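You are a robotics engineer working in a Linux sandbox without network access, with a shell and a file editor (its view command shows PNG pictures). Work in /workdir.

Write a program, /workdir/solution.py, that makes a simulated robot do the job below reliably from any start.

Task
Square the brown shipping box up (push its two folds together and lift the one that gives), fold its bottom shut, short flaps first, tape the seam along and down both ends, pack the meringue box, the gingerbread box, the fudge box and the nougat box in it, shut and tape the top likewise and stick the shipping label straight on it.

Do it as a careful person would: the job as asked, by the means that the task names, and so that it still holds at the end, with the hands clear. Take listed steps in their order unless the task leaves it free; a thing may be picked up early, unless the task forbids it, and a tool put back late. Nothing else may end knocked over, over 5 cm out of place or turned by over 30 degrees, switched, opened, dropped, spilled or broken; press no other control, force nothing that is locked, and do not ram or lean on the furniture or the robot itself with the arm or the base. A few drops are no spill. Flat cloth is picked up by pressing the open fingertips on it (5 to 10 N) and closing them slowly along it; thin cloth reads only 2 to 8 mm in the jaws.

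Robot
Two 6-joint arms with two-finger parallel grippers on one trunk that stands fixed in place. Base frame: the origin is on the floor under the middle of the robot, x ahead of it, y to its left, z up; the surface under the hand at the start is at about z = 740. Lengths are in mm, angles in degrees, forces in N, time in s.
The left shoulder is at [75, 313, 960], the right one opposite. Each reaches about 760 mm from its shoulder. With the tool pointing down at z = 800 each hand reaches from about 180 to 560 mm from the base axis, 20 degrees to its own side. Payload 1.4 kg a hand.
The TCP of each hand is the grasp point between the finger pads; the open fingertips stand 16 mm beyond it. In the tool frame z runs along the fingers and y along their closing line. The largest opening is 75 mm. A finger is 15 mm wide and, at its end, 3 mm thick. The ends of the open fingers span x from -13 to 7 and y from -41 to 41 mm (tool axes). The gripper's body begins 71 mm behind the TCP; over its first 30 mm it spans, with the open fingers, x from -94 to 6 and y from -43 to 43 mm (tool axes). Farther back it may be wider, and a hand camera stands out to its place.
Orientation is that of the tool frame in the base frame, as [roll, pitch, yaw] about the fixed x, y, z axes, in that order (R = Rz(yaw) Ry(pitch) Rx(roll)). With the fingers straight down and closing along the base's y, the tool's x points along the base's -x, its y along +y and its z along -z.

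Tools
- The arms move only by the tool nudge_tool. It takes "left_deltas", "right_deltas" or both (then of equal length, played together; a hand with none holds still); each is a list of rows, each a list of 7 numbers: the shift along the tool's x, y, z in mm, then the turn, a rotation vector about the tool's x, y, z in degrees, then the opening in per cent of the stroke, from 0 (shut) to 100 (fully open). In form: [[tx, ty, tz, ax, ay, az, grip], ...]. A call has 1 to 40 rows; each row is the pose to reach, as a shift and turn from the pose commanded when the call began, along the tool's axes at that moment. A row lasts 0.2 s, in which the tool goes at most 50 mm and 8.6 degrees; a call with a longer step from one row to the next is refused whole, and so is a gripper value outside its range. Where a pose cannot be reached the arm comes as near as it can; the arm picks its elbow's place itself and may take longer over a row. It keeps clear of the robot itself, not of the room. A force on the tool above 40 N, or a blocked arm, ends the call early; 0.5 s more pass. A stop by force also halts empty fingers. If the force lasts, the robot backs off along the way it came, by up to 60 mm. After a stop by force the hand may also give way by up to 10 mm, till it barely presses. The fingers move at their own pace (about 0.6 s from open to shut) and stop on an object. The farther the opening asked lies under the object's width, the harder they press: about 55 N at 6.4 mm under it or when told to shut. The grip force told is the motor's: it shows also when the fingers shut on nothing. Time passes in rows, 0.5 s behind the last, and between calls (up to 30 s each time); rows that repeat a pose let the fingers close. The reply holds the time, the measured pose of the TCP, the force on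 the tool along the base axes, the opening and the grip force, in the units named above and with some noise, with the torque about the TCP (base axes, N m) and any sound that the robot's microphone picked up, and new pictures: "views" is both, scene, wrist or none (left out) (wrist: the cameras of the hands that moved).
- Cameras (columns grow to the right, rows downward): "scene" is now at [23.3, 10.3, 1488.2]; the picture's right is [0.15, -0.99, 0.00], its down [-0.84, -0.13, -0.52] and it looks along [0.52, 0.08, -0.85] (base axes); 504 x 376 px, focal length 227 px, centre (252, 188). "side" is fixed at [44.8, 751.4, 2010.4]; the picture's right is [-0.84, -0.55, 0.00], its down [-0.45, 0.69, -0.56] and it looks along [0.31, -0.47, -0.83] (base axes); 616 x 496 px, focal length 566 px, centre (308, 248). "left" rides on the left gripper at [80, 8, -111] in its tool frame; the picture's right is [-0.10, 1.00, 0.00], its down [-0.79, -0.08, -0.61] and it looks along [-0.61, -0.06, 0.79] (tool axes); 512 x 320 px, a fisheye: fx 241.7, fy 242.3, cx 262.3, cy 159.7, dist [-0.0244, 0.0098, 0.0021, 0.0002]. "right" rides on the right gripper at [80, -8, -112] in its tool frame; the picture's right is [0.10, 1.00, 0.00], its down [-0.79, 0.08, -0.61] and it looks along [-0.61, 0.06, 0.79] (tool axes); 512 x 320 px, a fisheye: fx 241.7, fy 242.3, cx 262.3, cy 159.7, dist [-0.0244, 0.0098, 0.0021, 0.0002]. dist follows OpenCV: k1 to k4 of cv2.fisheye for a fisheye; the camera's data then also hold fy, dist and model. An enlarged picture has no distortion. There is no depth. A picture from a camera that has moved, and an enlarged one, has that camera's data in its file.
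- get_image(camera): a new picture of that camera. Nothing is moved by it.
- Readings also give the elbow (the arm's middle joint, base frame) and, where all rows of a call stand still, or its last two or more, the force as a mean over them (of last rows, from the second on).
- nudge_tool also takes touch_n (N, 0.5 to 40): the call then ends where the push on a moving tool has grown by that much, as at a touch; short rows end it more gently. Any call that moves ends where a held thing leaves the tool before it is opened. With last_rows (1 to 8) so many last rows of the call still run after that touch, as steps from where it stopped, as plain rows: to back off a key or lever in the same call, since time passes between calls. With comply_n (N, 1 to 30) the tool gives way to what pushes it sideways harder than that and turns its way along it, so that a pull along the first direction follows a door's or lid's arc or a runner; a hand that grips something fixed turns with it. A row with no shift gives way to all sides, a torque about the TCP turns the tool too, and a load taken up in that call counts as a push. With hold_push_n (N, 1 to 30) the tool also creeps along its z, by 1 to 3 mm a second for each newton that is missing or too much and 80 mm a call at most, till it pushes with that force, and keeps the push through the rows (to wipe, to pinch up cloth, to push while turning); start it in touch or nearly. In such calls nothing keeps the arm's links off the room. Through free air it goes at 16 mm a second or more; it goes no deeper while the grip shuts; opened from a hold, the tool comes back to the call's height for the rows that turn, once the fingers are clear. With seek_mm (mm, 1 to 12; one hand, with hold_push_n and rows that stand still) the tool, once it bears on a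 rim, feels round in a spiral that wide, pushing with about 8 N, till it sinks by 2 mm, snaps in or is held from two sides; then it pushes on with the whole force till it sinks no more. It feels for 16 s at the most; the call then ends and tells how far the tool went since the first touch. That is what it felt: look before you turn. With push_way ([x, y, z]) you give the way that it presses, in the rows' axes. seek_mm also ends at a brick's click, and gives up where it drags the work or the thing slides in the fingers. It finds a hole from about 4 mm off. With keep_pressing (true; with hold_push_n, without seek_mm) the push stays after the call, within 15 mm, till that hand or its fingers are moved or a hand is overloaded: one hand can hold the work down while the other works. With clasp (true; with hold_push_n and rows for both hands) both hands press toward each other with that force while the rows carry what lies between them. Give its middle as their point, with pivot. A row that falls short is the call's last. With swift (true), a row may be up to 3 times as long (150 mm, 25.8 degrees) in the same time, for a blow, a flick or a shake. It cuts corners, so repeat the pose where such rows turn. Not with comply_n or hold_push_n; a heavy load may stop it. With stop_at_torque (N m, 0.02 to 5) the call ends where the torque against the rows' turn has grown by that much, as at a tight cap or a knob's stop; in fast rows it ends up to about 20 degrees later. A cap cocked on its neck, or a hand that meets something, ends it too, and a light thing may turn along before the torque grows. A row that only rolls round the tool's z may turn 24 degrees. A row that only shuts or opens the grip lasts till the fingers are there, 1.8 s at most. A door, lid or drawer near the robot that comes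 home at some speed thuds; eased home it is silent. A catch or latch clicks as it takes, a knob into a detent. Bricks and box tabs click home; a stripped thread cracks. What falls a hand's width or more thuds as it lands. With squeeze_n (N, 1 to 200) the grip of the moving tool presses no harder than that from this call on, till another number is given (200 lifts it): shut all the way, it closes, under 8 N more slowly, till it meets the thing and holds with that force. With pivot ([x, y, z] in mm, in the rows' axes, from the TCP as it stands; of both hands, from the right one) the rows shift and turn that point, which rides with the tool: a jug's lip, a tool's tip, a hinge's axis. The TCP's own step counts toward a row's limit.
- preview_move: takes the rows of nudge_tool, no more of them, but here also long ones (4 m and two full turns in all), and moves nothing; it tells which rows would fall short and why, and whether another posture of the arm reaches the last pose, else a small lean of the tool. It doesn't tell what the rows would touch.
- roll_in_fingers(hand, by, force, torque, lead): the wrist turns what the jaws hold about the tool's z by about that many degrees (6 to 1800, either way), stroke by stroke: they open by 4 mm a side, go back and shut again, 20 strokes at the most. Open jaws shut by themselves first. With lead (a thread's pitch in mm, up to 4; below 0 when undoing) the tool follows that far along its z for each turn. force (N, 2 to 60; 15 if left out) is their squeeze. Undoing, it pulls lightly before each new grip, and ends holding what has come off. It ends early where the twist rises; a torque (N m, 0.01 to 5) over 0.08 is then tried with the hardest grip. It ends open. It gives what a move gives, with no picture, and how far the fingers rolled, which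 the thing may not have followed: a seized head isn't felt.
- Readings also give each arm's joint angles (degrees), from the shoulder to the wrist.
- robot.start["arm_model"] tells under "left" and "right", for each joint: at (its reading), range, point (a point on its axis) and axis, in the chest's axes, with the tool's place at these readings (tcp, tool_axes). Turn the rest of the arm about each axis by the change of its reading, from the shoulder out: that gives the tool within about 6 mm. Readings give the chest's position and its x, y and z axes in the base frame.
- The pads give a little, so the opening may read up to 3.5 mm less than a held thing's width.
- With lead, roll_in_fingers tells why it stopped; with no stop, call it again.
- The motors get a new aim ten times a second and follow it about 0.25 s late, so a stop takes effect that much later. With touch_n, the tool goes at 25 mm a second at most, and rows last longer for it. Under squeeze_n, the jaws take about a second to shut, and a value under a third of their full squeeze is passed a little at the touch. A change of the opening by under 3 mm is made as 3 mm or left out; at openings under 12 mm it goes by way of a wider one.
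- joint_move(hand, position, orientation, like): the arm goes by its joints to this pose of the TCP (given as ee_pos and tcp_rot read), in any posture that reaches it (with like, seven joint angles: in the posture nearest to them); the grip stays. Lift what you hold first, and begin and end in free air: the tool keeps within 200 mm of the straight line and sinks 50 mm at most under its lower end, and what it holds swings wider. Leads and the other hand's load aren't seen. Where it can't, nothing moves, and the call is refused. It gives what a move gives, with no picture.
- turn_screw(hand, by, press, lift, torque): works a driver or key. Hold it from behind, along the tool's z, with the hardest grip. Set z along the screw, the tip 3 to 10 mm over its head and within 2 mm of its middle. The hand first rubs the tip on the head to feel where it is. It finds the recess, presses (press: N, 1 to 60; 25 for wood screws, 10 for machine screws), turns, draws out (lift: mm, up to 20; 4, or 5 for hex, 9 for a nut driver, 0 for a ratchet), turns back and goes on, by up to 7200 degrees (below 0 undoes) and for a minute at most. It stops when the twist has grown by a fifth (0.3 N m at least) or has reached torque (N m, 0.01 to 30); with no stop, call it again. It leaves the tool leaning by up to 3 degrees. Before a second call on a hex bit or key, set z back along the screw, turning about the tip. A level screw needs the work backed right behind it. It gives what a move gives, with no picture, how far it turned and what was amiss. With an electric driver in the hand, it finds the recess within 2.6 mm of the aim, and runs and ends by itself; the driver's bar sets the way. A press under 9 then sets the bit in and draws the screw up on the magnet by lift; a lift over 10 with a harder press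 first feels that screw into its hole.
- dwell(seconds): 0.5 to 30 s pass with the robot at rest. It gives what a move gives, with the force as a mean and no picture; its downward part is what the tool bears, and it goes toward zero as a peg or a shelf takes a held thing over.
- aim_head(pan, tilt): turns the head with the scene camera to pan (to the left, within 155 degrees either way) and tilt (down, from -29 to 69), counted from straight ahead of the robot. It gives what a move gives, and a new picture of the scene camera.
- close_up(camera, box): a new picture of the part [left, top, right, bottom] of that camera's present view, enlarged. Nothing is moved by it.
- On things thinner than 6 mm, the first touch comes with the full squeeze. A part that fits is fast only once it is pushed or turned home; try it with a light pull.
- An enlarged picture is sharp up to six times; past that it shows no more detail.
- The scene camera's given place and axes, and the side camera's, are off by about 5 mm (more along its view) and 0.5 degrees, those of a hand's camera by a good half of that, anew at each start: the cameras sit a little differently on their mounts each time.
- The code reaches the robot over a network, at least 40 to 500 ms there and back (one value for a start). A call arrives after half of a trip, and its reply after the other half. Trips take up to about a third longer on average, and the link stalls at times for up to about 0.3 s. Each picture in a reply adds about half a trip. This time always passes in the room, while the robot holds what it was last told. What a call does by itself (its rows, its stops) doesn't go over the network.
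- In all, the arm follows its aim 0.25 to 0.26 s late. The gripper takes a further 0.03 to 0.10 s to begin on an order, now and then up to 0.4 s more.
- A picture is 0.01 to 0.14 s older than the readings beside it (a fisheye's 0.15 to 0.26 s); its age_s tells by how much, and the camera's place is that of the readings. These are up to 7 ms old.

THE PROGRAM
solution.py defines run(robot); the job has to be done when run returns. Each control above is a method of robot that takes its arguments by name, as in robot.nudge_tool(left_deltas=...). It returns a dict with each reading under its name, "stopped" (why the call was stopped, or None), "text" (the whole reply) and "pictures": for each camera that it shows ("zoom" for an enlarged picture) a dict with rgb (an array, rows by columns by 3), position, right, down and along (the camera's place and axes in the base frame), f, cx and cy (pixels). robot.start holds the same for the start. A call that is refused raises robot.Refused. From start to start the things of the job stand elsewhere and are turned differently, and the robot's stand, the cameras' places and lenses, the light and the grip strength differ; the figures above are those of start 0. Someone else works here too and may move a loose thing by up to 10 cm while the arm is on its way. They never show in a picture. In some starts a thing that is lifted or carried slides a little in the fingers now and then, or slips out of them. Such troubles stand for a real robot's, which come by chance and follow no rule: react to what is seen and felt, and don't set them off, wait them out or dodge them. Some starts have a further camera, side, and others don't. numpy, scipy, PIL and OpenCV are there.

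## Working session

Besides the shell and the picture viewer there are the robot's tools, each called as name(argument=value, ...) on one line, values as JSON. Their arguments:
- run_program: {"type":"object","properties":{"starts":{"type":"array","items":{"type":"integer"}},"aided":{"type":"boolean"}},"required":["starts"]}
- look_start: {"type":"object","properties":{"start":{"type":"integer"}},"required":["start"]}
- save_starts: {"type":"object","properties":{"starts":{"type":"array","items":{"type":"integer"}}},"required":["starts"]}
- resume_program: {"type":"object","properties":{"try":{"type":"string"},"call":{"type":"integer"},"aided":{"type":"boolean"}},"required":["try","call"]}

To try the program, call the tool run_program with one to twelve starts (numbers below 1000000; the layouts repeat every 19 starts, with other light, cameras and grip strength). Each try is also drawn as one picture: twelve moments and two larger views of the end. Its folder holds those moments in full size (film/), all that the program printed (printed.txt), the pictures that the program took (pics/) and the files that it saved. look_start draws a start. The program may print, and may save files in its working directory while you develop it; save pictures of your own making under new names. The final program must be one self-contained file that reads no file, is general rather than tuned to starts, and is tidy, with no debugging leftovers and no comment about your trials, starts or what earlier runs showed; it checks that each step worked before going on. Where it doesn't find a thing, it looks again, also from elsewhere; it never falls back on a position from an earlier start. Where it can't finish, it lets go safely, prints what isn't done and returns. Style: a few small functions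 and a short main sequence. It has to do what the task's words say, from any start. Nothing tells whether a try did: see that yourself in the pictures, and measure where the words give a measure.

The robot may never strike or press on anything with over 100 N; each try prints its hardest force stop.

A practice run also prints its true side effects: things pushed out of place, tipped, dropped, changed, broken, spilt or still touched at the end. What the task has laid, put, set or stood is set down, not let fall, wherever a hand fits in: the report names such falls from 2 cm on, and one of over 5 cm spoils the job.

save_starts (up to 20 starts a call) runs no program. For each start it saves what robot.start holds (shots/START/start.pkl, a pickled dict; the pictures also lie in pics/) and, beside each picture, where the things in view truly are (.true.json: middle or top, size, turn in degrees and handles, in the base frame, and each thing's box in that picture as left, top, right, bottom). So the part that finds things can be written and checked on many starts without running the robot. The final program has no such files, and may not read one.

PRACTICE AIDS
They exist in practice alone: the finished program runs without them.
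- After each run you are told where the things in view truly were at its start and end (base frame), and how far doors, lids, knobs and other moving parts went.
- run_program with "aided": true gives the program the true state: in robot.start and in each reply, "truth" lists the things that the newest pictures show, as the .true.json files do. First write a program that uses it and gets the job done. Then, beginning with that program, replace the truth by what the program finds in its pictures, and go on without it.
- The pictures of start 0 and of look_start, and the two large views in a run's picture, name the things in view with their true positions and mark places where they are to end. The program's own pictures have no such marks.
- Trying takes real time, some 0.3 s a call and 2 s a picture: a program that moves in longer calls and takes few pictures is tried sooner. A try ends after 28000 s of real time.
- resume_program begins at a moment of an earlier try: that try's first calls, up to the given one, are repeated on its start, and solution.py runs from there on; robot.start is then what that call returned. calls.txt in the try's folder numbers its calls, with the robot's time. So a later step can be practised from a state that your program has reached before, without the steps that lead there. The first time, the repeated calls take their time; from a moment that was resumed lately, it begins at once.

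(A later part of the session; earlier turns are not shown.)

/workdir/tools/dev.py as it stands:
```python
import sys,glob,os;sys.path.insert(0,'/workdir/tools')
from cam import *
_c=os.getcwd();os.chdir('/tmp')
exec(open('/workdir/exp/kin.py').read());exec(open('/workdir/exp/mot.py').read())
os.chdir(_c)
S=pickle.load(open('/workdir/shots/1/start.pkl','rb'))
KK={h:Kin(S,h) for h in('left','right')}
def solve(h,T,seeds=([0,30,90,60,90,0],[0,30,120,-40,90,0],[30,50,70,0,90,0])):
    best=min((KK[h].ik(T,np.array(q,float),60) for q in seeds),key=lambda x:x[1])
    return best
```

```bash
cd /workdir && cat src/k_label.py src/i_tape.py; cat mk.sh
```

```text
# ---------------------------------------------------------------- the label

LABELLED = shift(SHORT / 2, 0, LID) @ turn(Z, -90)    # the label's place in the box's seat


def take_label(rig):
    """Pinch the label's free end at a slant, in a grasp that also suits its spot, and peel it off the feeder."""
    def way(grasp):
        places = (-40, 35), (-35, -8), (0, -8), (0, 0), (3, 25), (10, 55), (-20, 100)
        return [label @ shift(x, 0, z) @ grasp for x, z in places]

    label, spot = find(rig, LABEL), rig.places[BOX] @ LABELLED
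    grasps = [hand((-41, 0, 12.5), 0, 30, roll) @ turn(Y, veer) for veer in (0, -15, 15, -30, 30) for roll in (-90, 90)]
    grasp = easiest(grasps, lambda grasp: rig.trouble("left", way(grasp) + [spot @ grasp], rig.around(LABEL, BOX), 42))
    above, before, under, on, *peeling = way(grasp)
    rig.grip({"left": 42})
    rig.travel({"left": above})
    rig.move({"left": before}, 80)
    confirm(rig, LABEL)
    rig.settle("left")
    rig.move({"left": under}, 30)
    rig.settle("left")
    rig.grip({"left": 14})
    rig.move({"left": on}, 30)
    rig.settle("left")
    rig.grip({"left": 0})
    dev(rig, "pinch! %.1f" % rig.opening("left"), label[:3, 3], 110)
    rig.arms["left"].hold(LABEL, grasp, [(x, 0, 0, 38) for x in (-19, 19)])
    rig.move({"left": peeling}, 30)
    rig.park()
    if label_shows(rig, label, 12)[1] > 0.78:
        rig.arms["left"].hold()
        raise Miss("the label stayed on the feeder")


def label_shows(rig, guess, spread):
    """Where a label lies near a guess, and how well its edges show."""
    T, fit = locate(Edges(rig.look(guess[:3, 3], 110)), SHAPES[LABEL].lines, guess, (spread, spread, 0, 0, 0, 20))
    log("label", (inv(guess) @ T)[:3, 3], round(apart(T, guess)[1], 1), round(fit, 2))
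    return T, fit


def lay_label(rig, label):
    """Lay the held label down, far end first; the fingers stay on its near end."""
    grasp = rig.arms["left"].grasp
    rig.travel({"left": label @ shift(22, 0, 100) @ grasp})
    confirm(rig, BOX)
    for x, z in ((22, 62), (19, 50), (10, 30), (3, 12), (0, 2)):
        rig.move({"left": label @ shift(x, 0, z) @ grasp}, 30)
        rig.settle("left")
    rig.arms["left"].hold()
    dev(rig, "laid!", None, 130)


def press_label(rig, label):
    """Press the label on with the right hand's tips; the left hand lets go of it on the way."""
    def dab(x):
        T = label @ hand((x, 0, 0), *way)
        rig.move({"right": shift(z=14) @ T}, 80)
        rig.settle("right")
        rig.move({"right": T}, 30)
        rig.reach({"right": T}, {"right": -10 * Z})
        dev(rig, "dab", None, 110)

    def lift(height):
        rig.ease({"right": [rig.goal("right"), shift(z=height) @ rig.goal("right")]})

    def trouble(way):
        T = label @ hand((5, 0, 0), *way)
        return right.strain(T) + max(25 - spacing(right.balls(right.solve(T)[0]), left.balls(left.goal)), 0)

    left, right = (rig.arms[side] for side in HANDS)
    way = easiest([(toward, pitch, roll) for roll in (0, 40, -40) for pitch in (60, 54) for toward in (60, 90, 120, 150)], trouble)
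    rig.grip({"right": 0})
    rig.travel({"right": label @ hand((38, 0, 60), *way)})
    dab(38)
    lift(16)
    dab(5)
    if rig.busy(["left"]):
        rig.grip({"left": 13})
        rig.move({"left": [label @ shift(x, 0, z) @ inv(label) @ rig.goal("left") for x, z in ((-35, 2), (-50, 68))]}, 30)
        rig.park("left")
    lift(16)
    dab(-38)
    lift(40)
    rig.park()


def stick_label(rig):
    """Stick the label on the left half of the top, along the seam."""
    spot = find_box(rig, SHUT, SHUT)[0] @ LABELLED
    if rig.arms["left"].thing != LABEL and label_shows(rig, spot, 25)[1] < 0.6:
        take_label(rig)
    if rig.arms["left"].thing == LABEL:
        lay_label(rig, spot)
    press_label(rig, spot)
    spot = find_box(rig, SHUT, SHUT)[0] @ LABELLED
    label, fit = label_shows(rig, spot, 25)
    check(fit > 0.6 and apart(label, spot)[1] < 8, "the label doesn't lie straight on the box")

# ---------------------------------------------------------------- taping

# A seam frame lies on the middle of the seam: x toward the end nearer the robot, z up.
END, RIM = LONG + CARD, 12.0     # where the end walls are, and the roller's radius


def hold_shut(rig, seat, upper, lower):
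    """Press both long flaps down with the left hand's two fingers; returns the seat, which shifts under that."""
    def holder(height, part=1):
        return seat @ shift(part * aside, 78, LID + height) @ turn(Y, part * lean) @ hand((0, 0, 0), -90, 62)

    aside = FLAP / 2 * (sin(upper[0]) - sin(upper[2]))
    near, far = ((SHORT - 37 + way * aside) * cos(angle) / sin(angle) for way, angle in ((1, upper[0]), (-1, upper[2])))
    lean, top = heading((75, near - far)) + 2, FLAP * cos(min(upper))
    rig.grip({"left": 75})
    rig.travel({"left": holder(85)})
    confirm(rig, BOX)
    rig.move({"left": holder(10 + top)}, 40)
    rig.settle("left")
    rig.move({"left": holder(top / 2)}, 40, {"left": -4 * Z})
    rig.move({"left": holder(top / 5, 0.3)}, 40, {"left": -12 * Z})
    rig.arms["left"].grip = 64
    rig.move({"left": holder(0, 0)}, 40, {"left": -20 * Z})
    rig.rest()
    height = rig.pose("left")[2, 3] - seat[2, 3] - LID
    dev(rig, "shut! %.1f" % height)
    check(abs(height) < 12, "the long flaps don't go down")
    rig.move({"left": rig.pose("left")}, 30, {"left": -20 * Z - 4.5 * seat[:3, 1]})
    seat = find_box(rig, lower, SHUT)[0]
    check(abs((inv(seat) @ rig.pose("left"))[0, 3]) < 21, "a finger has missed its flap")
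    return seat


def hold_down(rig, seat):
    """Press on the taped top with the left hand's tips, so that the box stays while its end is taped."""
    presser = seat @ hand((58, 15, LID + 2), -160, 62, -60)
    rig.grip({"left": 0})
    rig.travel({"left": shift(z=8) @ presser @ shift(z=-28)})
    rig.settle("left")
    rig.move({"left": presser}, 40)
    rig.bear({"left": presser}, {"left": -12 * Z})


def let_go(rig, away):
    rig.ease({"left": [rig.goal("left"), shift(z=30) @ rig.goal("left") @ shift(z=-away)]})
    rig.park("left")


def run_tape(rig, seat, upper, lower, force):
    """Roll the tape up the far end, along the seam and down the near end, and cut it there."""
    seam, arm, wall = seat @ shift(z=LID) @ turn(Z, 90), rig.arms["right"], END + RIM

    def pose(s, z, slope):
        """The hand, with the roller at (s, z) and the handle rising at this slope behind it."""
        return seam @ aim((s, 0, z), Y, (-cos(slope), 0, -sin(slope))) @ frame(-ROLLER) @ arm.grasp

    def roller():
        return at(inv(seam) @ rig.pose("right"), arm.point)

    def note(*a):
        log(np.array(a, float), roller(), "trim", seam[:3, :3].T @ arm.trim, rig.sounds.count("rip"), rig.sounds.count("snap"), "L", at(inv(seam), rig.pose("left")[:3, 3]), *((seam[:3, :3].T @ rig.last[h + "_force"]).round() for h in HANDS))

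    def bring(s, z, slope, ahead=0, down=0, within=2):
        rig.reach({"right": pose(s, z, slope)}, {"right": seam[:3, :3] @ (ahead, 0, -down)}, within=within)
        note(s, z, slope, ahead, down)

    def hover(s, z, slope):
        rig.ease({"right": pose(s, z, slope)}, 40)
        rig.settle("right")
        note(s, z, slope)

    def roll(s, z, slope, ahead=0, down=0):
        press = seam[:3, :3] @ (ahead, 0, -down)
        rig.move({"right": pose(s, z, slope)}, 30, {"right": press + arm.trim})
        note(s, z, slope, ahead, down)
        check(arm.catch_up(press, 8) < 35 and unit(press) @ seam[:3, :3] @ (roller() - (s, 0, z)) < 25,
              "the roller has left its track")

    def land(s):
        """Set the roller on the top, as near to its edge as it stays."""
        for s in (s, s + 10):
            hover(s, RIM + 9, 97)
            bring(s, RIM, 97, 0, 2, within=3)
            bring(s, RIM, 97, 0, 6, within=3)
            if roller()[2] > 0:
                return bring(s, RIM, 97, 0, force, within=3)
            hover(far - 8, 24, 97)
        raise Miss("the roller finds no footing on the top")

    def lean_on(s, z, slope, way):
        """Press the roller on an end wall, harder and harder; returns where it feels the wall."""
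        felt = []
        for ahead in (2, 4, 6, force - 2):
            bring(s, z, slope, way * ahead, within=4)
            felt.append(roller()[0] - 1.3 * way * ahead)
            if abs(felt[-1] - s) > 22:
                dev(rig, "slides!")
                rig.ease({"right": pose(s - 25 * way, z, slope)})
                raise Miss("the box slides away from the roller")
        return felt[-1]

    rig.travel({"right": pose(-wall - 35, 10, 97)})
    seat = hold_shut(rig, seat, upper, lower)
    rig.sounds = ""
    for aside in (0, 9, -9):
        seam = seat @ shift(aside, 0, LID) @ turn(Z, 90)
        hover(-wall - 22, -68, 97)
        far = lean_on(-wall, -68, 97, 1)
        for z in (-57, -46, -35, -24, -13):
            roll(far, z, 97, force - 2)
        dev(rig, "wall1!")
        if "rip" in rig.sounds:
            break
        hover(-wall - 22, -20, 97)
    check("rip" in rig.sounds, "the tape doesn't take")
    bring(far, -8, 97, 5, within=4)
    bring(far - 1, -6, 97, 0.01, within=4)
    rig.press("left", -14 * Z)
    hover(far - 2, RIM + 9, 97)
    land(far + 31)
    for s in range(-87, 107, 12):
        roll(s, RIM, np.interp(s, (-99, -20, 50, 100), (97, 72, 55, 47)), 0, force)
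        if s == -39:
            dev(rig, "mid!")
            let_go(rig, 40)
        if roller()[0] > 86:
            break
    hold_down(rig, seat)
    s += min(105 - roller()[0], 15)
    roll(s, RIM, 47, 0, force)
    bring(s, RIM + 1, 47, 0, 0.01, within=4)
    rig.press("left", -20 * Z + 4.5 * seat[:3, 1])
    hover(wall + 14, RIM + 4, 47)
    hover(wall + 12, -15, 47)
    near = lean_on(wall, -15, 47, -1)
    for z in (-27, -40, -53, -66):
        roll(near, z, 47, 2 - force)
    dev(rig, "down!")
    for slope in (53, 59):
        bring(near, -66, slope, -6, within=4)
    rig.ease({"right": [pose(wall + 30, -66, 60), pose(wall + 30, 40, 60)]}, 40)
    let_go(rig, 0)


def tape_gaps(rig, seat):
    """How many centimetres of the seam and of the near end show no tape."""
    picture, seam = rig.look(at(seat, 30 * Z), 150), seat @ shift(z=LID) @ turn(Z, 90)
    line = [(s, 0) for s in range(-100, 105, 10)] + [(END, z) for z in (-12, -22, -32)]
    tint = tints(picture, at(seam, [[(s, y, z) for y in (-12, -8, 8, 12, -44, -36, 36, 44)] for s, z in line]))
    orange = tint[..., 0] - tint[..., 1]
    contrast = orange[:, :4].mean(1) - orange[:, 4:].mean(1)
    log("tape", (100 * contrast).round())
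    return np.sum(contrast < 0.07)


def tape(rig, lower):
    """Tape the upper end; where that leaves gaps, once more and harder."""
    if rig.arms["left"].thing == GUN:
        hold_gun(rig, WIELD)
        rig.park()
    seat, upper = bring_box(rig, TAPING, lower, CREASED, SHUT)
    for force in (11, 14):
        hold_gun(rig, WIELD)
        run_tape(rig, seat, upper, lower, force)
        rig.park()
        seat, upper = find_box(rig, lower, SHUT, CREASED)
        if upper == SHUT and tape_gaps(rig, seat) < 2:
            return
    raise Miss("the tape has gaps")
#!/bin/bash
# [MIN=minutes] mk.sh ['python lines'] : dev build
cd /workdir; cat src/[a-y]_*.py exp/dev.py > solution.py; echo "DEADLINE=$(( $(date +%s) + 60*${MIN:-600} ))" >> solution.py; echo "$1" >> solution.py; python3 -m py_compile solution.py
```

```bash
cd /workdir && sed -n 284,330p src/c_robot.py; grep -n "LOPSIDED\|^OPEN\|TUCKED *=\|HALF *=\|CREASED" src/d_b_box.py; cat src/d_b_box.py; cat d.sh
```

```text
            size = max(np.max(np.array(apart(*map(self.arms[side].pose, pair))) / (46, 7.8))
                       for side, pair in ends.items())
            for side, (a, b) in ends.items():
                rows[side] += list(np.linspace(a, b, int(size) + 2)[1:])
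        for first in range(0, len(rows[side]), 40):
            deltas = {}
            for side in rows:
                arm, part = self.arms[side], rows[side][first:first + 40]
                base = inv(arm.chain(arm.told)[0])
                deltas[side + "_deltas"] = [[*D[:3, 3].tolist(), *rotvec(D).tolist(), arm.grip]
                                            for D in (base @ arm.chain(q)[0] for q in part)]
                arm.told = part[-1]
            reply = self.note(self.robot.nudge_tool(**deltas, **options))
            if reply["stopped"] or "short" in reply["text"]:
                log("STOP", reply["stopped"], [line for line in reply["text"].splitlines() if "short" in line], [(self.arms[h].goal, self.arms[h].told - self.arms[h].read, reply[h + "_force"]) for h in rows])
                for side in rows:
                    self.arms[side].margin += 4 * (self.arms[side].leeway(self.arms[side].read) < 30)
                    self.anchor(side)
                raise Miss(reply["stopped"] or "an arm can't get there")

    def move(self, paths, speed=150, push=None):
        """Take the hands through their lists of poses, straight from one to the next, at speed mm/s.

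        push gives for a hand the force that its tip is to exert by the end of the first leg.
        """
        self.take_up()
        paths = {side: [self.goal(side), *np.reshape(path, (-1, 4, 4))] for side, path in paths.items()}
        commands = {side: [] for side in paths}
        for leg in zip(*(zip(path, path[1:]) for path in paths.values())):
            size = max(self.arms[side].effort(*ends) for side, ends in zip(paths, leg))
            changes = [max(np.linalg.norm(force - self.arms[side].push) / 1.2, 3) for side, force in (push or {}).items()]
            count = int(max([size / (0.2 * speed)] + changes)) + 1
            for side, ends in zip(paths, leg):
                arm = self.arms[side]
                pushes = np.linspace(arm.push, (push or {}).get(side, arm.push), count + 1)
                for i in range(1, count + 1):
                    arm.push = pushes[i]
                    commands[side].append(arm.command(arm.joints(between(*ends, i / count))))
            push = None
        self.play(commands)

    def reach(self, poses, forces=None, most=6, within=3, speed=40):
        """Move to poses, pushing up to most newtons harder till the tips are within so many mm of them.

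        forces gives for a hand the force with which it bears on the work: that way the work stops it.
        """
        forces = {side: np.array((forces or {}).get(side, FREE), float) for side in poses}
40:OPEN, TUCKED, HALF, CREASED, SHUT = (0,) * 4, (0, 81, 0, 81), (0, 86, 48, 86), (44, 88, 52, 88), (90,) * 4
41:LOPSIDED = (0, 81, 0, 0), (0, 0, 0, 81)
139:    loose = {SHUT: (), HALF: (0, 2), CREASED: (0, 2)}.get(upper, range(4))

# ---------------------------------------------------------------- the box

# The box's frame: x along the seam, y across it, z out of the end that is worked on.
LONG, SHORT, DEEP, FLAP, CARD = 110.0, 80.0, 50.5, 80.5, 4.0
LID = DEEP + CARD / 2                                 # how far a shut end lies from the middle


def walls(skew=90):
    """The frames of front, right, back and left wall (y inward), with their half widths."""
    lean = SHORT * np.array([cos(skew), sin(skew), 0])
    return [(frame(-lean), LONG), (shift(LONG) @ turn(Z, skew), SHORT),
            (frame(lean) @ turn(Z, 180), LONG), (shift(-LONG) @ turn(Z, 180 + skew), SHORT)]


def flap_frame(wall, fold, end=1, skew=90):
    """The frame at a flap's crease: z toward its free edge, y out of its inner face."""
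    W, _ = walls(skew)[wall]
    return W @ turn(Y, 90 - 90 * end) @ shift(0, -CARD / 2, DEEP - CARD * (wall % 2)) @ turn(X, -fold)


def flap_block(wall, fold, end=1, skew=90):
    half = walls()[wall][1] - CARD
    return block(flap_frame(wall, fold, end, skew), (-half, -CARD / 2, 0), (half, CARD / 2, FLAP))


def box_blocks(near=(0,) * 4, far=(0,) * 4, skew=90):
    """The box's panels, with the flaps of its two ends folded by these angles."""
    panels = [block(W, (-half, -CARD, -DEEP + CARD * (i % 2)), (half, 0, DEEP - CARD * (i % 2)))
              for i, (W, half) in enumerate(walls(skew))]
    return panels + [flap_block(i, folds[i], end, skew) for end, folds in ((1, near), (-1, far)) for i in range(4)]


# A bench frame lies on the table under the lying box: x away from the robot, y toward the left fold.
# A seat is a level frame at the standing box's middle: y along the seam, x away from the robot.
FOLD, SLOT, BRIM = LONG + SHORT, LONG - SHORT, DEEP + FLAP
STANDING = aim((0, 0, 0), Z, -Y)
FOLDING, TAPING = (405, 15), (442, 67)                # distance and turn of the box for each kind of work
# How the four flaps of an end may stand.
OPEN, TUCKED, HALF, CREASED, SHUT = (0,) * 4, (0, 81, 0, 81), (0, 86, 48, 86), (44, 88, 52, 88), (90,) * 4
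LOPSIDED = (0, 81, 0, 0), (0, 0, 0, 81)


def box_shape(T, level, upper=OPEN, lower=OPEN, skew=90):
    """The box as a shape; its patches are the panels that have the colour of card, which its floor hasn't."""
    solids = placed(T, box_blocks(upper, lower, skew))
    return Shape(block_edges(solids), solids, solids[:8] if lower == SHUT else solids, level)


def lying(skew):
    return box_shape(aim((0, SHORT * (1 - cos(skew)), CARD + SHORT * sin(skew)), -X, -Y), 0, skew=skew)


def standing(upper, lower, skew=90):
    return box_shape(STANDING, LID if lower == SHUT else BRIM, upper, lower, skew)


def silhouette(picture, blocks):
    """Where blocks show in a picture, at a quarter of its size."""
    mask = np.zeros(np.array(picture["rgb"].shape[:2]) // 4, np.float32)
    for T, half in blocks:
        corners = np.clip(project(picture, at(T, CORNERS * half)), -5000, 5000) - 1.5
        cv2.fillConvexPoly(mask, cv2.convexHull(corners.astype(np.int32)), 1, shift=2)
    return mask


def floor(picture):
    """A block that covers what shows in front of the table's edge."""
    light = tints(picture, GRID[150:-150:5, :106])[..., 2]
    steps = np.flatnonzero(np.nanmedian(light[:, 6:] - light[:, :-6], 0) > 0.15)
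    return block(np.eye(4), (100, -900, TABLE - 1), (GRID[0, max(steps, default=25) + 3, 0], 900, TABLE))


def card_map(rig, picture):
    """At a quarter of a picture's size: 1 where it shows card, -1 where it doesn't, 0 where that can't be told."""
    seen = 1 - silhouette(picture, rig.blocks() + [floor(rig.camera)])
    light = np.log(cv2.resize(picture["rgb"], seen.shape[::-1], interpolation=cv2.INTER_AREA) + np.float32(1))
    table = table_tint(rig.camera)
    warmth, shade = light[..., 0] - light[..., 2] - table[0] + table[1], np.maximum(table[2] - light.mean(2) - 0.35, 0)
    return np.float32(np.clip((warmth + 0.22 * shade - 0.08) / 0.025, -1, 1) * (warmth < 0.3) * seen)


def cover_card(picture, card, shape, T):
    """Slide a shape over the table to where it covers most card and least else; returns that amount and its pose."""
    for reach in (45, 10):
        mask, middle = silhouette(picture, placed(T, shape.patches)), T[:3, 3]
        _, cover, _, step = cv2.minMaxLoc(cv2.matchTemplate(np.pad(card, reach), mask, cv2.TM_CCORR))
        pixels = (project(picture, middle + np.array([X, Y])) - project(picture, middle)).T
        T = shift(*np.linalg.solve(pixels, 4 * (np.array(step) - reach))) @ T
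    return cover, T


def search(rig, shapes):
    """Look for the box near its last place, then all over the table.

    Returns the key of the shape that it has, its pose and the edges of the picture that shows it.
    """
    place = rig.places.get(BOX, shift(400, 0, TABLE))
    for radius, turns in ((215, 2), (420, 8), (215, 1)):
        picture = rig.look((*place[:2, 3], TABLE + 70), radius)
        edges, card, found = Edges(picture), card_map(rig, picture), []
        for key, shape in shapes.items():
            last = shift(z=TABLE + shape.level - place[2, 3]) @ place
            covers = (cover_card(picture, card, shape, last @ turn(Z, 8 * i)) for i in range(-turns, turns + 1))
            T = max(covers, key=lambda cover: cover[0])[1]
            T, fit = max((locate(edges, shape.lines, guess, (12, 12, 0, 0, 0, 10), shape.solids, rig.blocks())
                          for guess in [T] + [last] * int(apart(T, last)[0] > 12)), key=lambda found: found[1])
            covered = card * silhouette(picture, placed(T, shape.patches))
            found.append((covered.sum(), covered.sum() / (np.abs(covered).sum() + 1), fit, key, T))
        most = max(1, *(cover for cover, *_ in found))
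        _, pure, fit, key, T = max(found, key=lambda f: f[0] / most + f[2])
        log("search", key, T[:3, 3], round(heading(T[:3, 0]), 1), round(fit, 2), round(pure, 2), " ".join("%s:%.2f" % (f[3], f[0] / most + f[2]) for f in sorted(found, key=lambda f: -f[0] / most - f[2])[:3]))
        if radius < 300 and fit > 0.28 and pure > 0.3 and np.linalg.norm((T - place)[:2, 3]) < 70:
            return key, T, edges
        place = T
    raise Miss("the box can't be made out")


def find_lying(rig, skews):
    """The bench frame of the lying box, and which of these angles its walls make."""
    skew, bench, _ = search(rig, {skew: lying(skew) for skew in skews})
    return rig.remember(BOX, bench, lying(skew)), skew


def flap_angle(rig, edges, seat, wall, upper, lower):
    """How far one of the upper flaps is folded."""
    def seen(angle):
        solids = placed(seat @ STANDING, box_blocks(upper[:wall] + (angle,) + upper[wall + 1:], lower))
        lines, blocks = block_edges(solids[4 + wall:5 + wall]), solids + rig.blocks()
        likely = 1 - abs(angle - upper[wall]) / 90
        return likely * shown(edges, lines[4:], blocks) * (0.3 + shown(edges, lines[0:3:2], blocks))

    return max((angle for angle in range(-12, 94, 3) if abs(angle - upper[wall]) < 46), key=seen)


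def find_box(rig, lower, *uppers):
    """The seat of the standing box whose upper flaps stand about as in one of these ways, and their true angles."""
    upper, guess, edges = search(rig, {upper: standing(upper, lower) for upper in uppers})
    loose = {SHUT: (), HALF: (0, 2), CREASED: (0, 2)}.get(upper, range(4))
    upper = tuple(flap_angle(rig, edges, guess, wall, upper, lower) if wall in loose else upper[wall] for wall in range(4))
    shapes = [standing(upper, lower, skew) for skew in (90, 86, 94, 98)]
    seat, fit, shape = max(((*locate(edges, shape.lines, guess, (6, 6, 0, 0, 0, 5), shape.solids, rig.blocks()), shape)
                            for shape in shapes), key=lambda found: found[1])
    log("flaps", upper, seat[:3, 3], round(heading(seat[:3, 0]), 1), round(fit, 2))
    return rig.remember(BOX, seat, shape, [box_room(upper)]), upper


def box_room(upper=OPEN):
    top = DEEP + CARD + FLAP * cos(min(upper))
    return block(np.eye(4), (-SHORT - CARD, -LONG - CARD, -BRIM), (SHORT + CARD, LONG + CARD, top))


def station(rig, x, yaw, height):
    """The seat at this distance, turn and height that leaves the box room to turn among the other things."""
    def crowded(y):
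        return max(25 - clearance(np.array([(422, y, TABLE + 20, 150)]), rig.around(BOX)), 0)

    return shift(x, easiest((-5, 5, -15, 15, -25, 25, -35, 35, -45), crowded), TABLE + height) @ turn(Z, yaw)
#!/bin/bash
cd /workdir; python3 tools/dry.py 'range(0,19,2)' "$1" > /tmp/d0.txt 2>&1 &  python3 tools/dry.py 'range(1,19,2)' "$1" > /tmp/d1.txt 2>&1; wait; cat /tmp/d0.txt /tmp/d1.txt | sort -n | cut -c1-900
```

```bash
cd /workdir && grep -n "log(\|dev(\|unreach(\|note(\|shown_spot" src/*.py | grep -v "self.note(\|rig.note(" | cut -c1-170; cat exp/dev.py | head -120
```

```text
src/b_vision.py:17:    light = np.log(picture["rgb"] + np.float32(8))
src/b_vision.py:66:        light = np.log(cv2.GaussianBlur(picture["rgb"].astype(np.float32), (0, 0), 0.8) + 12)
src/c_robot.py:87:    log("easiest", best[1], [o for o in options[best[1]] if np.ndim(o) == 0] if isinstance(options[0], tuple) else options[best[1]] if np.ndim(options[0
src/c_robot.py:157:        if beyond > 2 or (near != q).any(): unreach("", round(beyond), q)
src/c_robot.py:240:    def note(self, reply):
src/c_robot.py:267:            log("anchor refused")
src/c_robot.py:298:                log("STOP", reply["stopped"], [line for line in reply["text"].splitlines() if "short" in line], [(self.arms[h].goal, self.arms[h].told 
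src/c_robot.py:350:                log("touch", z, {side: round(float(h), 1) for side, h in heights.items()})
src/c_robot.py:359:        log("bear", {side: S[:3, 3] for side, S in shifts.items()})
src/c_robot.py:414:        if i > 5: log("route", side, i, best[0], first, last)
src/c_robot.py:467:                if tries and far > 6: log("settle", side, tries, round(far), miss, arm.told - arm.read - arm.give(arm.goal))
src/c_robot.py:532:    slope = np.dstack(np.gradient(cv2.GaussianBlur(np.log(picture["rgb"].max(2) + np.float32(10)), (0, 0), 0.8)))
src/c_robot.py:568:    log("cal", len(seen), fit.fun[:-9].std(), fit.x)
src/d_a_things.py:103:        log("found", name, T[:3, 3], round(heading(T[:3, 0]), 1), round(score, 2))
src/d_a_things.py:125:    log("confirm", name, (inv(place) @ N)[:2, 3], round(near, 2), (inv(place) @ T)[:2, 3], round(far, 2))
src/d_b_box.py:77:    light = np.log(cv2.resize(picture["rgb"], seen.shape[::-1], interpolation=cv2.INTER_AREA) + np.float32(1))
src/d_b_box.py:112:        log("search", key, T[:3, 3], round(heading(T[:3, 0]), 1), round(fit, 2), round(pure, 2), " ".join("%s:%.2f" % (f[3], f[0] / most + f[2]) for f 
src/d_b_box.py:144:    log("flaps", upper, seat[:3, 3], round(heading(seat[:3, 0]), 1), round(fit, 2))
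src/e_square.py:55:    dev(rig, "slid!")
src/e_square.py:74:        log("terms", *map(round, (pins, forks, stop, crowding(spot, *SWEETS), crowding(spot)))) if spot is shown_spot else None
src/e_square.py:78:    shown_spot = None
src/e_square.py:83:    shown_spot = spot
src/e_square.py:85:        log("room", spot[:2, 3], heading(spot[:3, 0]), round(trouble(bench)), round(trouble(spot)))
src/e_square.py:98:    def note(tag):
src/e_square.py:99:        log(tag, at(inv(bench), rig.pose("left")[:3, 3]) - (CARD - BRIM - 5.5, LEDGE, top))
src/e_square.py:103:    note("outside")
src/e_square.py:107:        note("at")
src/e_square.py:109:    note("landed")
src/e_square.py:111:    note("bearing")
src/e_square.py:126:    dev(rig, "apart", "right")
src/e_square.py:129:        dev(rig, "wedged", "right")
src/e_square.py:133:        dev(rig, "up%d" % skew, "right")
src/e_square.py:135:    dev(rig, "held!")
src/e_square.py:172:    dev(rig, "squeeze")
src/e_square.py:177:        dev(rig, "th%d" % skew)
src/e_square.py:187:    dev(rig, "held!")
src/f_clasp.py:17:    dev(rig, "carry %d" % hold[2])
src/f_clasp.py:29:    dev(rig, "down!")
src/f_clasp.py:79:        log("turning", spot[:2, 3], right)
src/g_flaps.py:16:    dev(rig, "pinch %.1f" % rig.opening("left"))
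src/g_flaps.py:35:    dev(rig, "bent! %d" % angle)
src/g_flaps.py:50:    dev(rig, "moved!")
src/g_flaps.py:81:        dev(rig, "tipped")
src/g_flaps.py:84:        dev(rig, "hangs!")
src/g_flaps.py:107:    dev(rig, "flared!")
src/g_flaps.py:135:        log("lag", angle, [round(apart(rig.pose(side), rig.goal(side))[0]) for side in HANDS])
src/g_flaps.py:138:    dev(rig, "held!")
src/g_flaps.py:176:        dev(rig, "press %d" % angle)
src/g_flaps.py:178:    dev(rig, "flat!")
src/g_flaps.py:183:    dev(rig, "rightoff")
src/h_gun.py:24:    log("see gun", side, (inv(guess) @ gun)[:3, 3], rotvec(inv(guess) @ gun), round(fit, 2))
src/i_tape.py:27:    dev(rig, "shut! %.1f" % height)
src/i_tape.py:61:    def note(*a):
src/i_tape.py:62:        log(np.array(a, float), roller(), "trim", seam[:3, :3].T @ arm.trim, rig.sounds.count("rip"), rig.sounds.count("snap"), "L", at(inv(seam), rig.po
src/i_tape.py:66:        note(s, z, slope, ahead, down)
src/i_tape.py:71:        note(s, z, slope)
src/i_tape.py:76:        note(s, z, slope, ahead, down)
src/i_tape.py:98:                dev(rig, "slides!")
src/i_tape.py:112:        dev(rig, "wall1!")
src/i_tape.py:125:            dev(rig, "mid!")
src/i_tape.py:139:    dev(rig, "down!")
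src/i_tape.py:153:    log("tape", (100 * contrast).round())
src/j_pack.py:32:    dev(rig, "grip %.1f" % rig.opening(side))
src/j_pack.py:71:        dev(rig, "in")
src/j_pack.py:75:    dev(rig, "down! %.1f" % high)
src/k_label.py:28:    dev(rig, "pinch! %.1f" % rig.opening("left"), label[:3, 3], 110)
src/k_label.py:40:    log("label", (inv(guess) @ T)[:3, 3], round(apart(T, guess)[1], 1), round(fit, 2))
src/k_label.py:53:    dev(rig, "laid!", None, 130)
src/k_label.py:64:        dev(rig, "dab", None, 110)
src/m_main.py:14:    log("camera z", TABLE - seen[2, 3])
src/m_main.py:43:            log("MISS", step.__name__, miss)

# ---- dev helpers
import pickle,os,time as _time
np.set_printoptions(precision=1,suppress=True,linewidth=200)
LOG=open('log.txt','w');ALL=set();CUR=[''];NOPIC=[False]
def log(*a): print(*a,file=LOG,flush=True)
def things(r): return {t['name'].replace('brown shipping box','').strip():t for t in r.get('truth',[])}
class Counted:
    def __init__(s,robot,n=0): s._r,s.n,s.start,s.Refused=robot,n,robot.start,robot.Refused
    def __getattr__(s,k):
        f=getattr(s._r,k)
        def g(**a):
            s.n+=1;r=f(**a)
            for l in r['text'].splitlines():
                if 'heard' in l and 'rip' not in l: log('  #%d'%s.n,l)
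            return r
        return g
def dev(g,tag,P=None,rad=240):
    if NOPIC[0] or not('!' in tag or CUR[0] in ALL): return
    if BOX not in g.places: return
    if P is None: P=g.places[BOX][:3,3]*(1,1,0)+(0,0,850)
    if isinstance(P,str): r={};im=g.look(g.pose(P)[:3,3],45 if rad==240 else rad,P)['rgb'][:,:,::-1].copy()
    else:
        p=g.side or g.camera;P=np.array(P,float);size=np.array(p['rgb'].shape[1::-1])
        half=np.minimum(size/size[1]*rad*scale(p,P),size/2).astype(int);m=np.clip(project(p,P),half,size-half).astype(int)
        r=g.robot.close_up(camera='side' if g.side else 'scene',box=np.r_[m-half,m+half].tolist());im=r['pictures']['zoom']['rgb'][:,:,::-1].copy()
    os.makedirs('s',exist_ok=True)
    cv2.putText(im,'%d %s'%(g.robot.n,tag),(4,22),0,.7,(0,255,255),2);cv2.imwrite('s/%04d.png'%g.robot.n,im)
    t=things(r)
    if g.arms['right'].thing==GUN:
        log('   gun',(g.pose('right')@inv(g.arms['right'].grasp))[:3,3],at(g.pose('right'),g.arms['right'].point),'box',g.places[BOX][:3,3],[{a:b for a,b in v.items() if a in('centre','top','handles','yaw','tilt')} for k,v in t.items() if 'gun' in k])
    if CUR[0]=='turn_over': log('   box',[(k,{a:b for a,b in v.items() if a in('centre','top','yaw','tilt')}) for k,v in t.items() if k in('','inside')],'mid',(g.pose('left')+g.pose('right'))[:3,3]/2)
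    log('#%d'%g.robot.n,tag,'|',' '.join(f"{''.join(w[0] for w in k.split())}={v['now']:.0f}" for k,v in sorted(t.items()) if 'now' in v and abs(v['now'])>1.6),'| in',t.get('inside',{}).get('top'),t.get('inside',{}).get('yaw'),'| tips',g.pose('left')[:3,3],g.pose('right')[:3,3],'| F',np.round(g.last['left_force']).astype(int),np.round(g.last['right_force']).astype(int))
def save(g,name):
    os.makedirs('ck',exist_ok=True)
    pickle.dump(({n:(dict((k,tuple(s)) for k,s in v.items()) if n=='shapes' else v) for n,v in vars(g).items() if n not in('robot','arms')},{h:vars(a) for h,a in g.arms.items()},g.robot.n),open(f'ck/{name}.pkl','wb'))
def load(robot,path):
    G,A,n=pickle.load(open(path,'rb'))
    g=Rig.__new__(Rig);vars(g).update(G);g.robot=Counted(robot,n);g.arms={};g.shapes={k:Shape(*s) for k,s in g.shapes.items()}
    for h in A: g.arms[h]=Arm.__new__(Arm);vars(g.arms[h]).update(A[h])
    return g
UN=[0]
def unreach(*a):
    UN[0]+=1
    if UN[0]<4 or UN[0]%20==0: log('UNREACH',UN[0],*a)
_attempt,_Rig,_steps=attempt,Rig.__init__,list(STEPS)
def attempt(g,step,*a):
    i=next((i for i,s in enumerate(_steps) if s[1:]==(step,*a) and i>getattr(g,'done',-1)),None);CUR[0]=step.__name__;UN[0]=0
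    if i is not None: save(g,'%02d'%i)
    log('==',i,step.__name__,'call',g.robot.n,'t=%.0f'%g.last['time'],_time.strftime('%H:%M'),'cpu %.0f'%_time.process_time())
    if i is not None and _time.time()>DEADLINE: log('DEADLINE');raise SystemExit
    r=_attempt(g,step,*a)
    if r: log('GAVE UP')
    if i is not None: g.done=i
    if i==len(_steps)-1 and not r: log('ALL DONE t=%.0f'%g.last['time'],_time.strftime('%H:%M'))
    return r
NO=int(os.getcwd().split('start')[-1].split('_')[0]) if 'start' in os.getcwd() else -1
_calibrate=calibrate
def calibrate(g,side):
    f='/workdir/cache/%d_%s.npy'%(NO,side)
    if os.path.exists(f): g.arms[side].error=np.load(f);return
    _calibrate(g,side);np.save(f,g.arms[side].error)
for _i in (1,2): _steps[_i]=(_steps[_i][0],calibrate,_steps[_i][2])
_withdraw=Rig.withdraw
def withdraw(g): dev(g,'miss!');_withdraw(g)
Rig.withdraw=withdraw
_run=run
def run(robot):
    global STEPS
    if RESUME and robot.start['time']>1:
        R=RESUME[NO] if isinstance(RESUME,dict) else RESUME
        g=load(robot,'/workdir/runs/%s/ck/%02d.pkl'%R);STEPS=_steps[R[1]:LAST+1];Rig.__init__=lambda s,r:vars(s).update(vars(g))
    else:
        STEPS=_steps[:LAST+1];robot=Counted(robot)
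        if NO in EXP: STEPS=_steps[:EXP[NO][0]]+[('exp',*EXP[NO][1:])]
        def init(s,r): _Rig(s,r);s.side=r.start['pictures'].get('side')
        Rig.__init__=init
    _run(robot)
RESUME,LAST,EXP=None,99,{}
def tries(n):
    global TRIES
    TRIES=n
```

```bash
cd /workdir && sed -n 268,284p src/c_robot.py; cat src/e_square.py
```

```text
            arm.adrift = True

    def take_up(self):
        """Tell the arms bit by bit to bear most of what they now hold: all at once would pass for a blocked arm."""
        changes = {side: np.clip(arm.borne, AT_REST * arm.weight, arm.weight) - arm.borne for side, arm in self.arms.items()}
        arms = {side: arm for side, arm in self.arms.items() if abs(changes[side]) > 0.1}
        for _ in range(2 if arms else 0):
            for side, arm in arms.items():
                arm.borne += changes[side] / 2
            self.play({side: np.linspace(arm.told, arm.command(arm.goal), 6)[1:] for side, arm in arms.items()})

    def play(self, commands, **options):
        """Send equally long lists of joint commands as rows, split where a step is too long."""
        rows = {side: [] for side in commands}
        for step in zip(*commands.values()):
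            ends = {side: ((rows[side] or [self.arms[side].told])[-1], q) for side, q in zip(commands, step)}
            size = max(np.max(np.array(apart(*map(self.arms[side].pose, pair))) / (46, 7.8))

# ---------------------------------------------------------------- squaring up

SKEWS = (3, 90, 20, 50, 84, 96, 72, 61, 40, 30, 11)
LEDGE = 60.0     # where along the near edge the lower long flap is pinned


def pin(bench, out, z, roll, lean):
    """The left hand's shut tips, nearly upright, with their flush side so far from the upper short flap's near edge."""
    return bench @ hand((CARD - BRIM - 5.5 - out, LEDGE, z), 0, 76 - 0.3 * (155 - roll), roll, -lean)


def fork(bench, skew, along, pitch, lean):
    """The right hand with the right fold between its open fingers."""
    fold = np.array([along, -SLOT - 2 * SHORT * cos(skew), 2 * SHORT * sin(skew) + 2 * CARD])
    behind = np.interp(skew, (3, 90, 120, 150), (2, 3, 11, 24))
    return bench @ hand(fold - (0, behind, 14), pitch=pitch, lean=lean) @ shift(y=7.5 / sin(lean))


def pin_trouble(rig, bench, way):
    return rig.trouble("left", [pin(bench, 14, 5, *way), pin(bench, -20, 12, *way)], rig.around(BOX), 0)


def fork_trouble(rig, bench, stages, way=(-15, 80, 20)):
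    forks = [fork(bench @ shift(y=y), skew, *way) for y, skew in stages]
    return rig.trouble("right", forks, rig.around(BOX), 15 / sin(way[2]))


def forking(rig, bench, stages, alongs):
    """Where along the fold and how steeply the right hand best forks it; the fingers are set for that."""
    ways = [(along, pitch, lean) for lean in (24, 16) for pitch in (85, 78, 70, 92, 62, 54) for along in alongs]
    way = easiest(ways, lambda way: fork_trouble(rig, bench, stages, way))
    rig.grip({"left": 0, "right": 15 / sin(way[2])})
    return way


def slide_flat(rig, bench, spot):
    """Press on the flat box with both hands, and slide it to a spot."""
    def pressers(T, z=0, way=None):
        along, pitch = way or pressing
        return {side: T @ hand((along, 90 * sign, 12.5 + z), 0, pitch, lean=-12 * sign) for side, sign in WAYS.items()}

    pressing = easiest([(along, pitch) for along in (0, 35, -35, 70, 105) for pitch in (75, 84, 66)], lambda way: max(
        rig.trouble(side, [T], rig.around(BOX), 0) for P in (bench, spot) for z in (0, 80) for side, T in pressers(P, z, way).items()))
    rig.grip(dict.fromkeys(HANDS, 0))
    rig.travel(pressers(bench, 80))
    rig.move(pressers(bench, 15))
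    confirm(rig, BOX)
    heights = rig.touch(pressers(bench))
    starts, ends = ({side: shift(z=heights[side]) @ T for side, T in pressers(P).items()} for P in (bench, spot))
    rig.move(starts, 30, dict.fromkeys(HANDS, -7 * Z))
    for side in HANDS:
        rig.arms[side].trim = 2.8 * unit((ends[side] - starts[side])[:3, 3])
    rig.reach(ends, dict.fromkeys(HANDS, -7 * Z), within=5)
    dev(rig, "slid!")
    rig.ease({side: [rig.pose(side), shift(z=80) @ rig.pose(side)] for side in HANDS})
    rig.remember(BOX, spot, lying(3))
    rig.park()


def make_room(rig, bench):
    """Get the flat box to where both hands can get at it, unless it lies so; returns its bench frame."""
    def gap(spot, *but):
        return clearance(carried(spot, rim), [(T, half + 200 * Z) for T, half in rig.around(BOX, *but)])

    def crowding(spot, *but):
        gaps = [min(gap(between(bench, spot, t), *but), 12) for t in (0, 0.3, 0.6, 1)]
        return gaps[0] - min(gaps)

    def trouble(spot):
        forks = min(fork_trouble(rig, spot, [(-14, 2), (-142, 138)], (along, 78, 24)) for along in (-30, 25))
        stop = min(rig.trouble("left", [spot @ hand((along, FOLD + 24, 0), 0, 78)], rig.around(BOX), 0) for along in (-15, -38))
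        pins = min(pin_trouble(rig, spot, (roll, 0)) for roll in (155, 145))
        log("terms", *map(round, (pins, forks, stop, crowding(spot, *SWEETS), crowding(spot)))) if spot is shown_spot else None
        too_far = max(carried(spot, rim)[:, 0].max() - max(carried(bench, rim)[:, 0].max(), 590), 0)
        return 1.5 * pins + forks + stop + too_far + 1.5 * crowding(spot, *SWEETS) + 0.3 * crowding(spot)

    shown_spot = None
    rim = np.pad(dotted(oblong(BRIM, FOLD), 20)[0], ((0, 0), (0, 1)))
    spots = [shift(x, bench[1, 3] + y, TABLE) @ turn(Z, yaw) for x in range(425, 490, 15)
             for y in range(-60, 61, 12) for yaw in (-16, -8, 0, 8)]
    spot = easiest(sorted(spots, key=lambda spot: np.dot(apart(spot, shift(455, bench[1, 3] / 2, TABLE)), (1, 3))), trouble)
    shown_spot = spot
    for bearable in (5, 10, 16):
        log("room", spot[:2, 3], heading(spot[:3, 0]), round(trouble(bench)), round(trouble(spot)))
        if trouble(bench) < trouble(spot) + bearable and abs(heading(bench[:3, 0])) < 22:
            break
        slide_flat(rig, bench, spot)
        bench, _ = find_lying(rig, (3,))
        for name in SWEETS:
            if gap(bench, *set(SHAPES) - {name}) < 5:
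                find(rig, name)
    return bench


def pin_ledge(rig, bench, way, top):
    """From the top of the flat box, bring the left tips round onto the lower flap where it juts out."""
    def note(tag):
        log(tag, at(inv(bench), rig.pose("left")[:3, 3]) - (CARD - BRIM - 5.5, LEDGE, top))

    rig.ease({"left": [pin(bench, -18, top + 9, *way), pin(bench, 12, top + 9, *way), pin(bench, 12, top - 7, *way)]}, 40)
    rig.settle("left")
    note("outside")
    for out in (3, -8):
        rig.move({"left": pin(bench, out, top - 7, *way)}, 25)
        rig.settle("left")
        note("at")
    rig.touch({"left": pin(bench, -12, top - 8, *way)})
    note("landed")
    rig.bear({"left": rig.pose("left")}, {"left": 2 * bench[:3, 0] - 19 * Z})
    note("bearing")


def prise(rig, bench):
    """Take the folds off their dead centre: hold the lower layer down, push the right fold in and lift it."""
    pinning = easiest([(roll, lean) for roll in (155, 150, 145, 140) for lean in (0, 8)], lambda way: pin_trouble(rig, bench, way))
    way, inward = forking(rig, bench, [(-10, 2), (0, 42)], (-30, 0, 25)), bench[:3, :3] @ (-1.5, 6, 0)
    landing = {"left": pin(bench, -20, 12.5, *pinning), "right": fork(bench @ shift(y=-10), 2, *way)}
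    rig.travel({side: shift(z=100) @ T for side, T in landing.items()})
    rig.move({side: shift(z=22) @ T for side, T in landing.items()})
    confirm(rig, BOX)
    rig.settle(*HANDS)
    heights = rig.touch(landing)
    pin_ledge(rig, bench, pinning, 12.5 + heights["left"])
    level = shift(z=heights["right"]) @ bench
    dev(rig, "apart", "right")
    for down in (-0.5, 3):
        level = rig.bear({"right": fork(level, 2, *way)}, {"right": inward - down * Z})["right"] @ level
        dev(rig, "wedged", "right")
        check((inv(bench) @ level)[1, 3] < 17, "the box slides from under the left hand")
    for skew, speed in ((7, 15), (15, 30), (25, 50), (34, 50), (42, 50)):
        rig.move({"right": fork(level, skew, *way)}, speed, {"right": inward})
        dev(rig, "up%d" % skew, "right")
    rig.rest(6)
    dev(rig, "held!")
    rig.move({"right": [fork(level, skew, *way) for skew in (32, 19)]}, 60, {"right": inward / 4})
    off = fork(level @ shift(y=-8), 16, *way)
    rig.ease({"left": [rig.goal("left"), shift(z=100) @ rig.goal("left") @ shift(z=-20)], "right": [off, shift(z=100) @ off]}, 80)
    rig.park()


def erect(rig, bench, first):
    """Push the folds together, lift the right one and take it past square, since the card springs back."""
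    def slide(skew):
        return np.interp(skew, (max(first, 55), 100), (0, 2 * SHORT * (cos(first) - cos(85))))

    def stop(skew, way=None):
        along, pitch = way or stopping
        tip = (along, FOLD + 2 - slide(skew), np.interp(skew, (55, 70), (0, 22)))
        return levels["left"] @ hand(tip, pitch=pitch, lean=-np.interp(skew, (55, 85, 115), (0, 33, 53)))

    def lifter(skew):
        return fork(levels["right"] @ shift(y=-slide(skew)), skew, *way)

    left, levels = bench[:3, 1], dict.fromkeys(HANDS, bench)
    ways = [(along, pitch) for pitch in (85, 78, 70, 92, 62, 54) for along in (-15, 10, -38, 35)]
    stopping = easiest(ways, lambda way: rig.trouble(
        "left", [frame(12 * left) @ stop(first, way), stop(55, way), stop(115, way)], rig.around(BOX), 0))
    way = forking(rig, bench, [(-9, first), (-slide(90), 90), (-slide(138), 138)], (-15, 10, -38, 35))
    beside = {"left": frame(12 * left) @ stop(first), "right": frame(-9 * left) @ lifter(first)}
    rig.travel({side: shift(z=100) @ T for side, T in beside.items()})
    rig.move({side: shift(z=22) @ T for side, T in beside.items()})
    confirm(rig, BOX)
    rig.settle(*HANDS)
    rig.move({"right": shift(z=-3) @ beside["right"]}, 40)
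    if first < 55:
        levels["left"] = shift(z=rig.touch({"left": beside["left"]})["left"]) @ bench
        rig.move({"left": stop(first)}, 30)
    slips = rig.bear({"left": stop(first), "right": shift(z=-3) @ lifter(first)},
                     {"left": -4 * left - 5 * Z * (first < 55), "right": 4 * left})
    levels = {side: frame(left * (slips[side][:3, 3] @ left)) @ levels[side] for side in HANDS}
    dev(rig, "squeeze")
    for skew in (skew for skew in (12, 25, 40, 55, 70, 85, 100, 115) if skew > first + 4):
        ahead, down = np.interp(skew, (100, 115), (4, 3)), np.interp(skew, (12, 70, 100, 115), (0, 2, 4, 6))
        rig.move({"left": stop(skew), "right": lifter(skew)}, 60,
                 {"left": -ahead * left - 5 * Z * (skew <= 55), "right": ahead * left - down * Z})
        dev(rig, "th%d" % skew)
        if skew == 55:
            check(find_lying(rig, (55, 45, 17))[1] > 17, "the folds don't give")
    rig.move({"right": lifter(115)}, push={"right": left - 7 * Z})
    rig.ease({"left": [stop(115) @ shift(z=-10), shift(z=20) @ stop(115) @ shift(z=-60)]}, 100)
    rig.remember(BOX, bench @ shift(y=-slide(115)), lying(115))
    rig.park("left")
    for skew, down in ((125, 5), (140, 3)):
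        rig.move({"right": lifter(skew)}, 60, {"right": 0.5 * left - down * Z})
    rig.rest(22)
    dev(rig, "held!")
    rig.ease({"right": [lifter(125), lifter(110), lifter(95), frame(40 * Z - 40 * left) @ lifter(90)]})
    rig.remember(BOX, rig.places[BOX], lying(90))
    rig.park()


def square_up(rig):
    bench, skew = find_lying(rig, SKEWS)
    if skew < 10:
        prise(rig, make_room(rig, bench))
        bench, skew = find_lying(rig, (17, 3, 7, 12, 23, 30))
        check(skew > 5, "the folds stay flat")
    if skew < 80:
        erect(rig, bench, skew)
        check(find_lying(rig, SKEWS)[1] > 80, "the box doesn't stay square")
```

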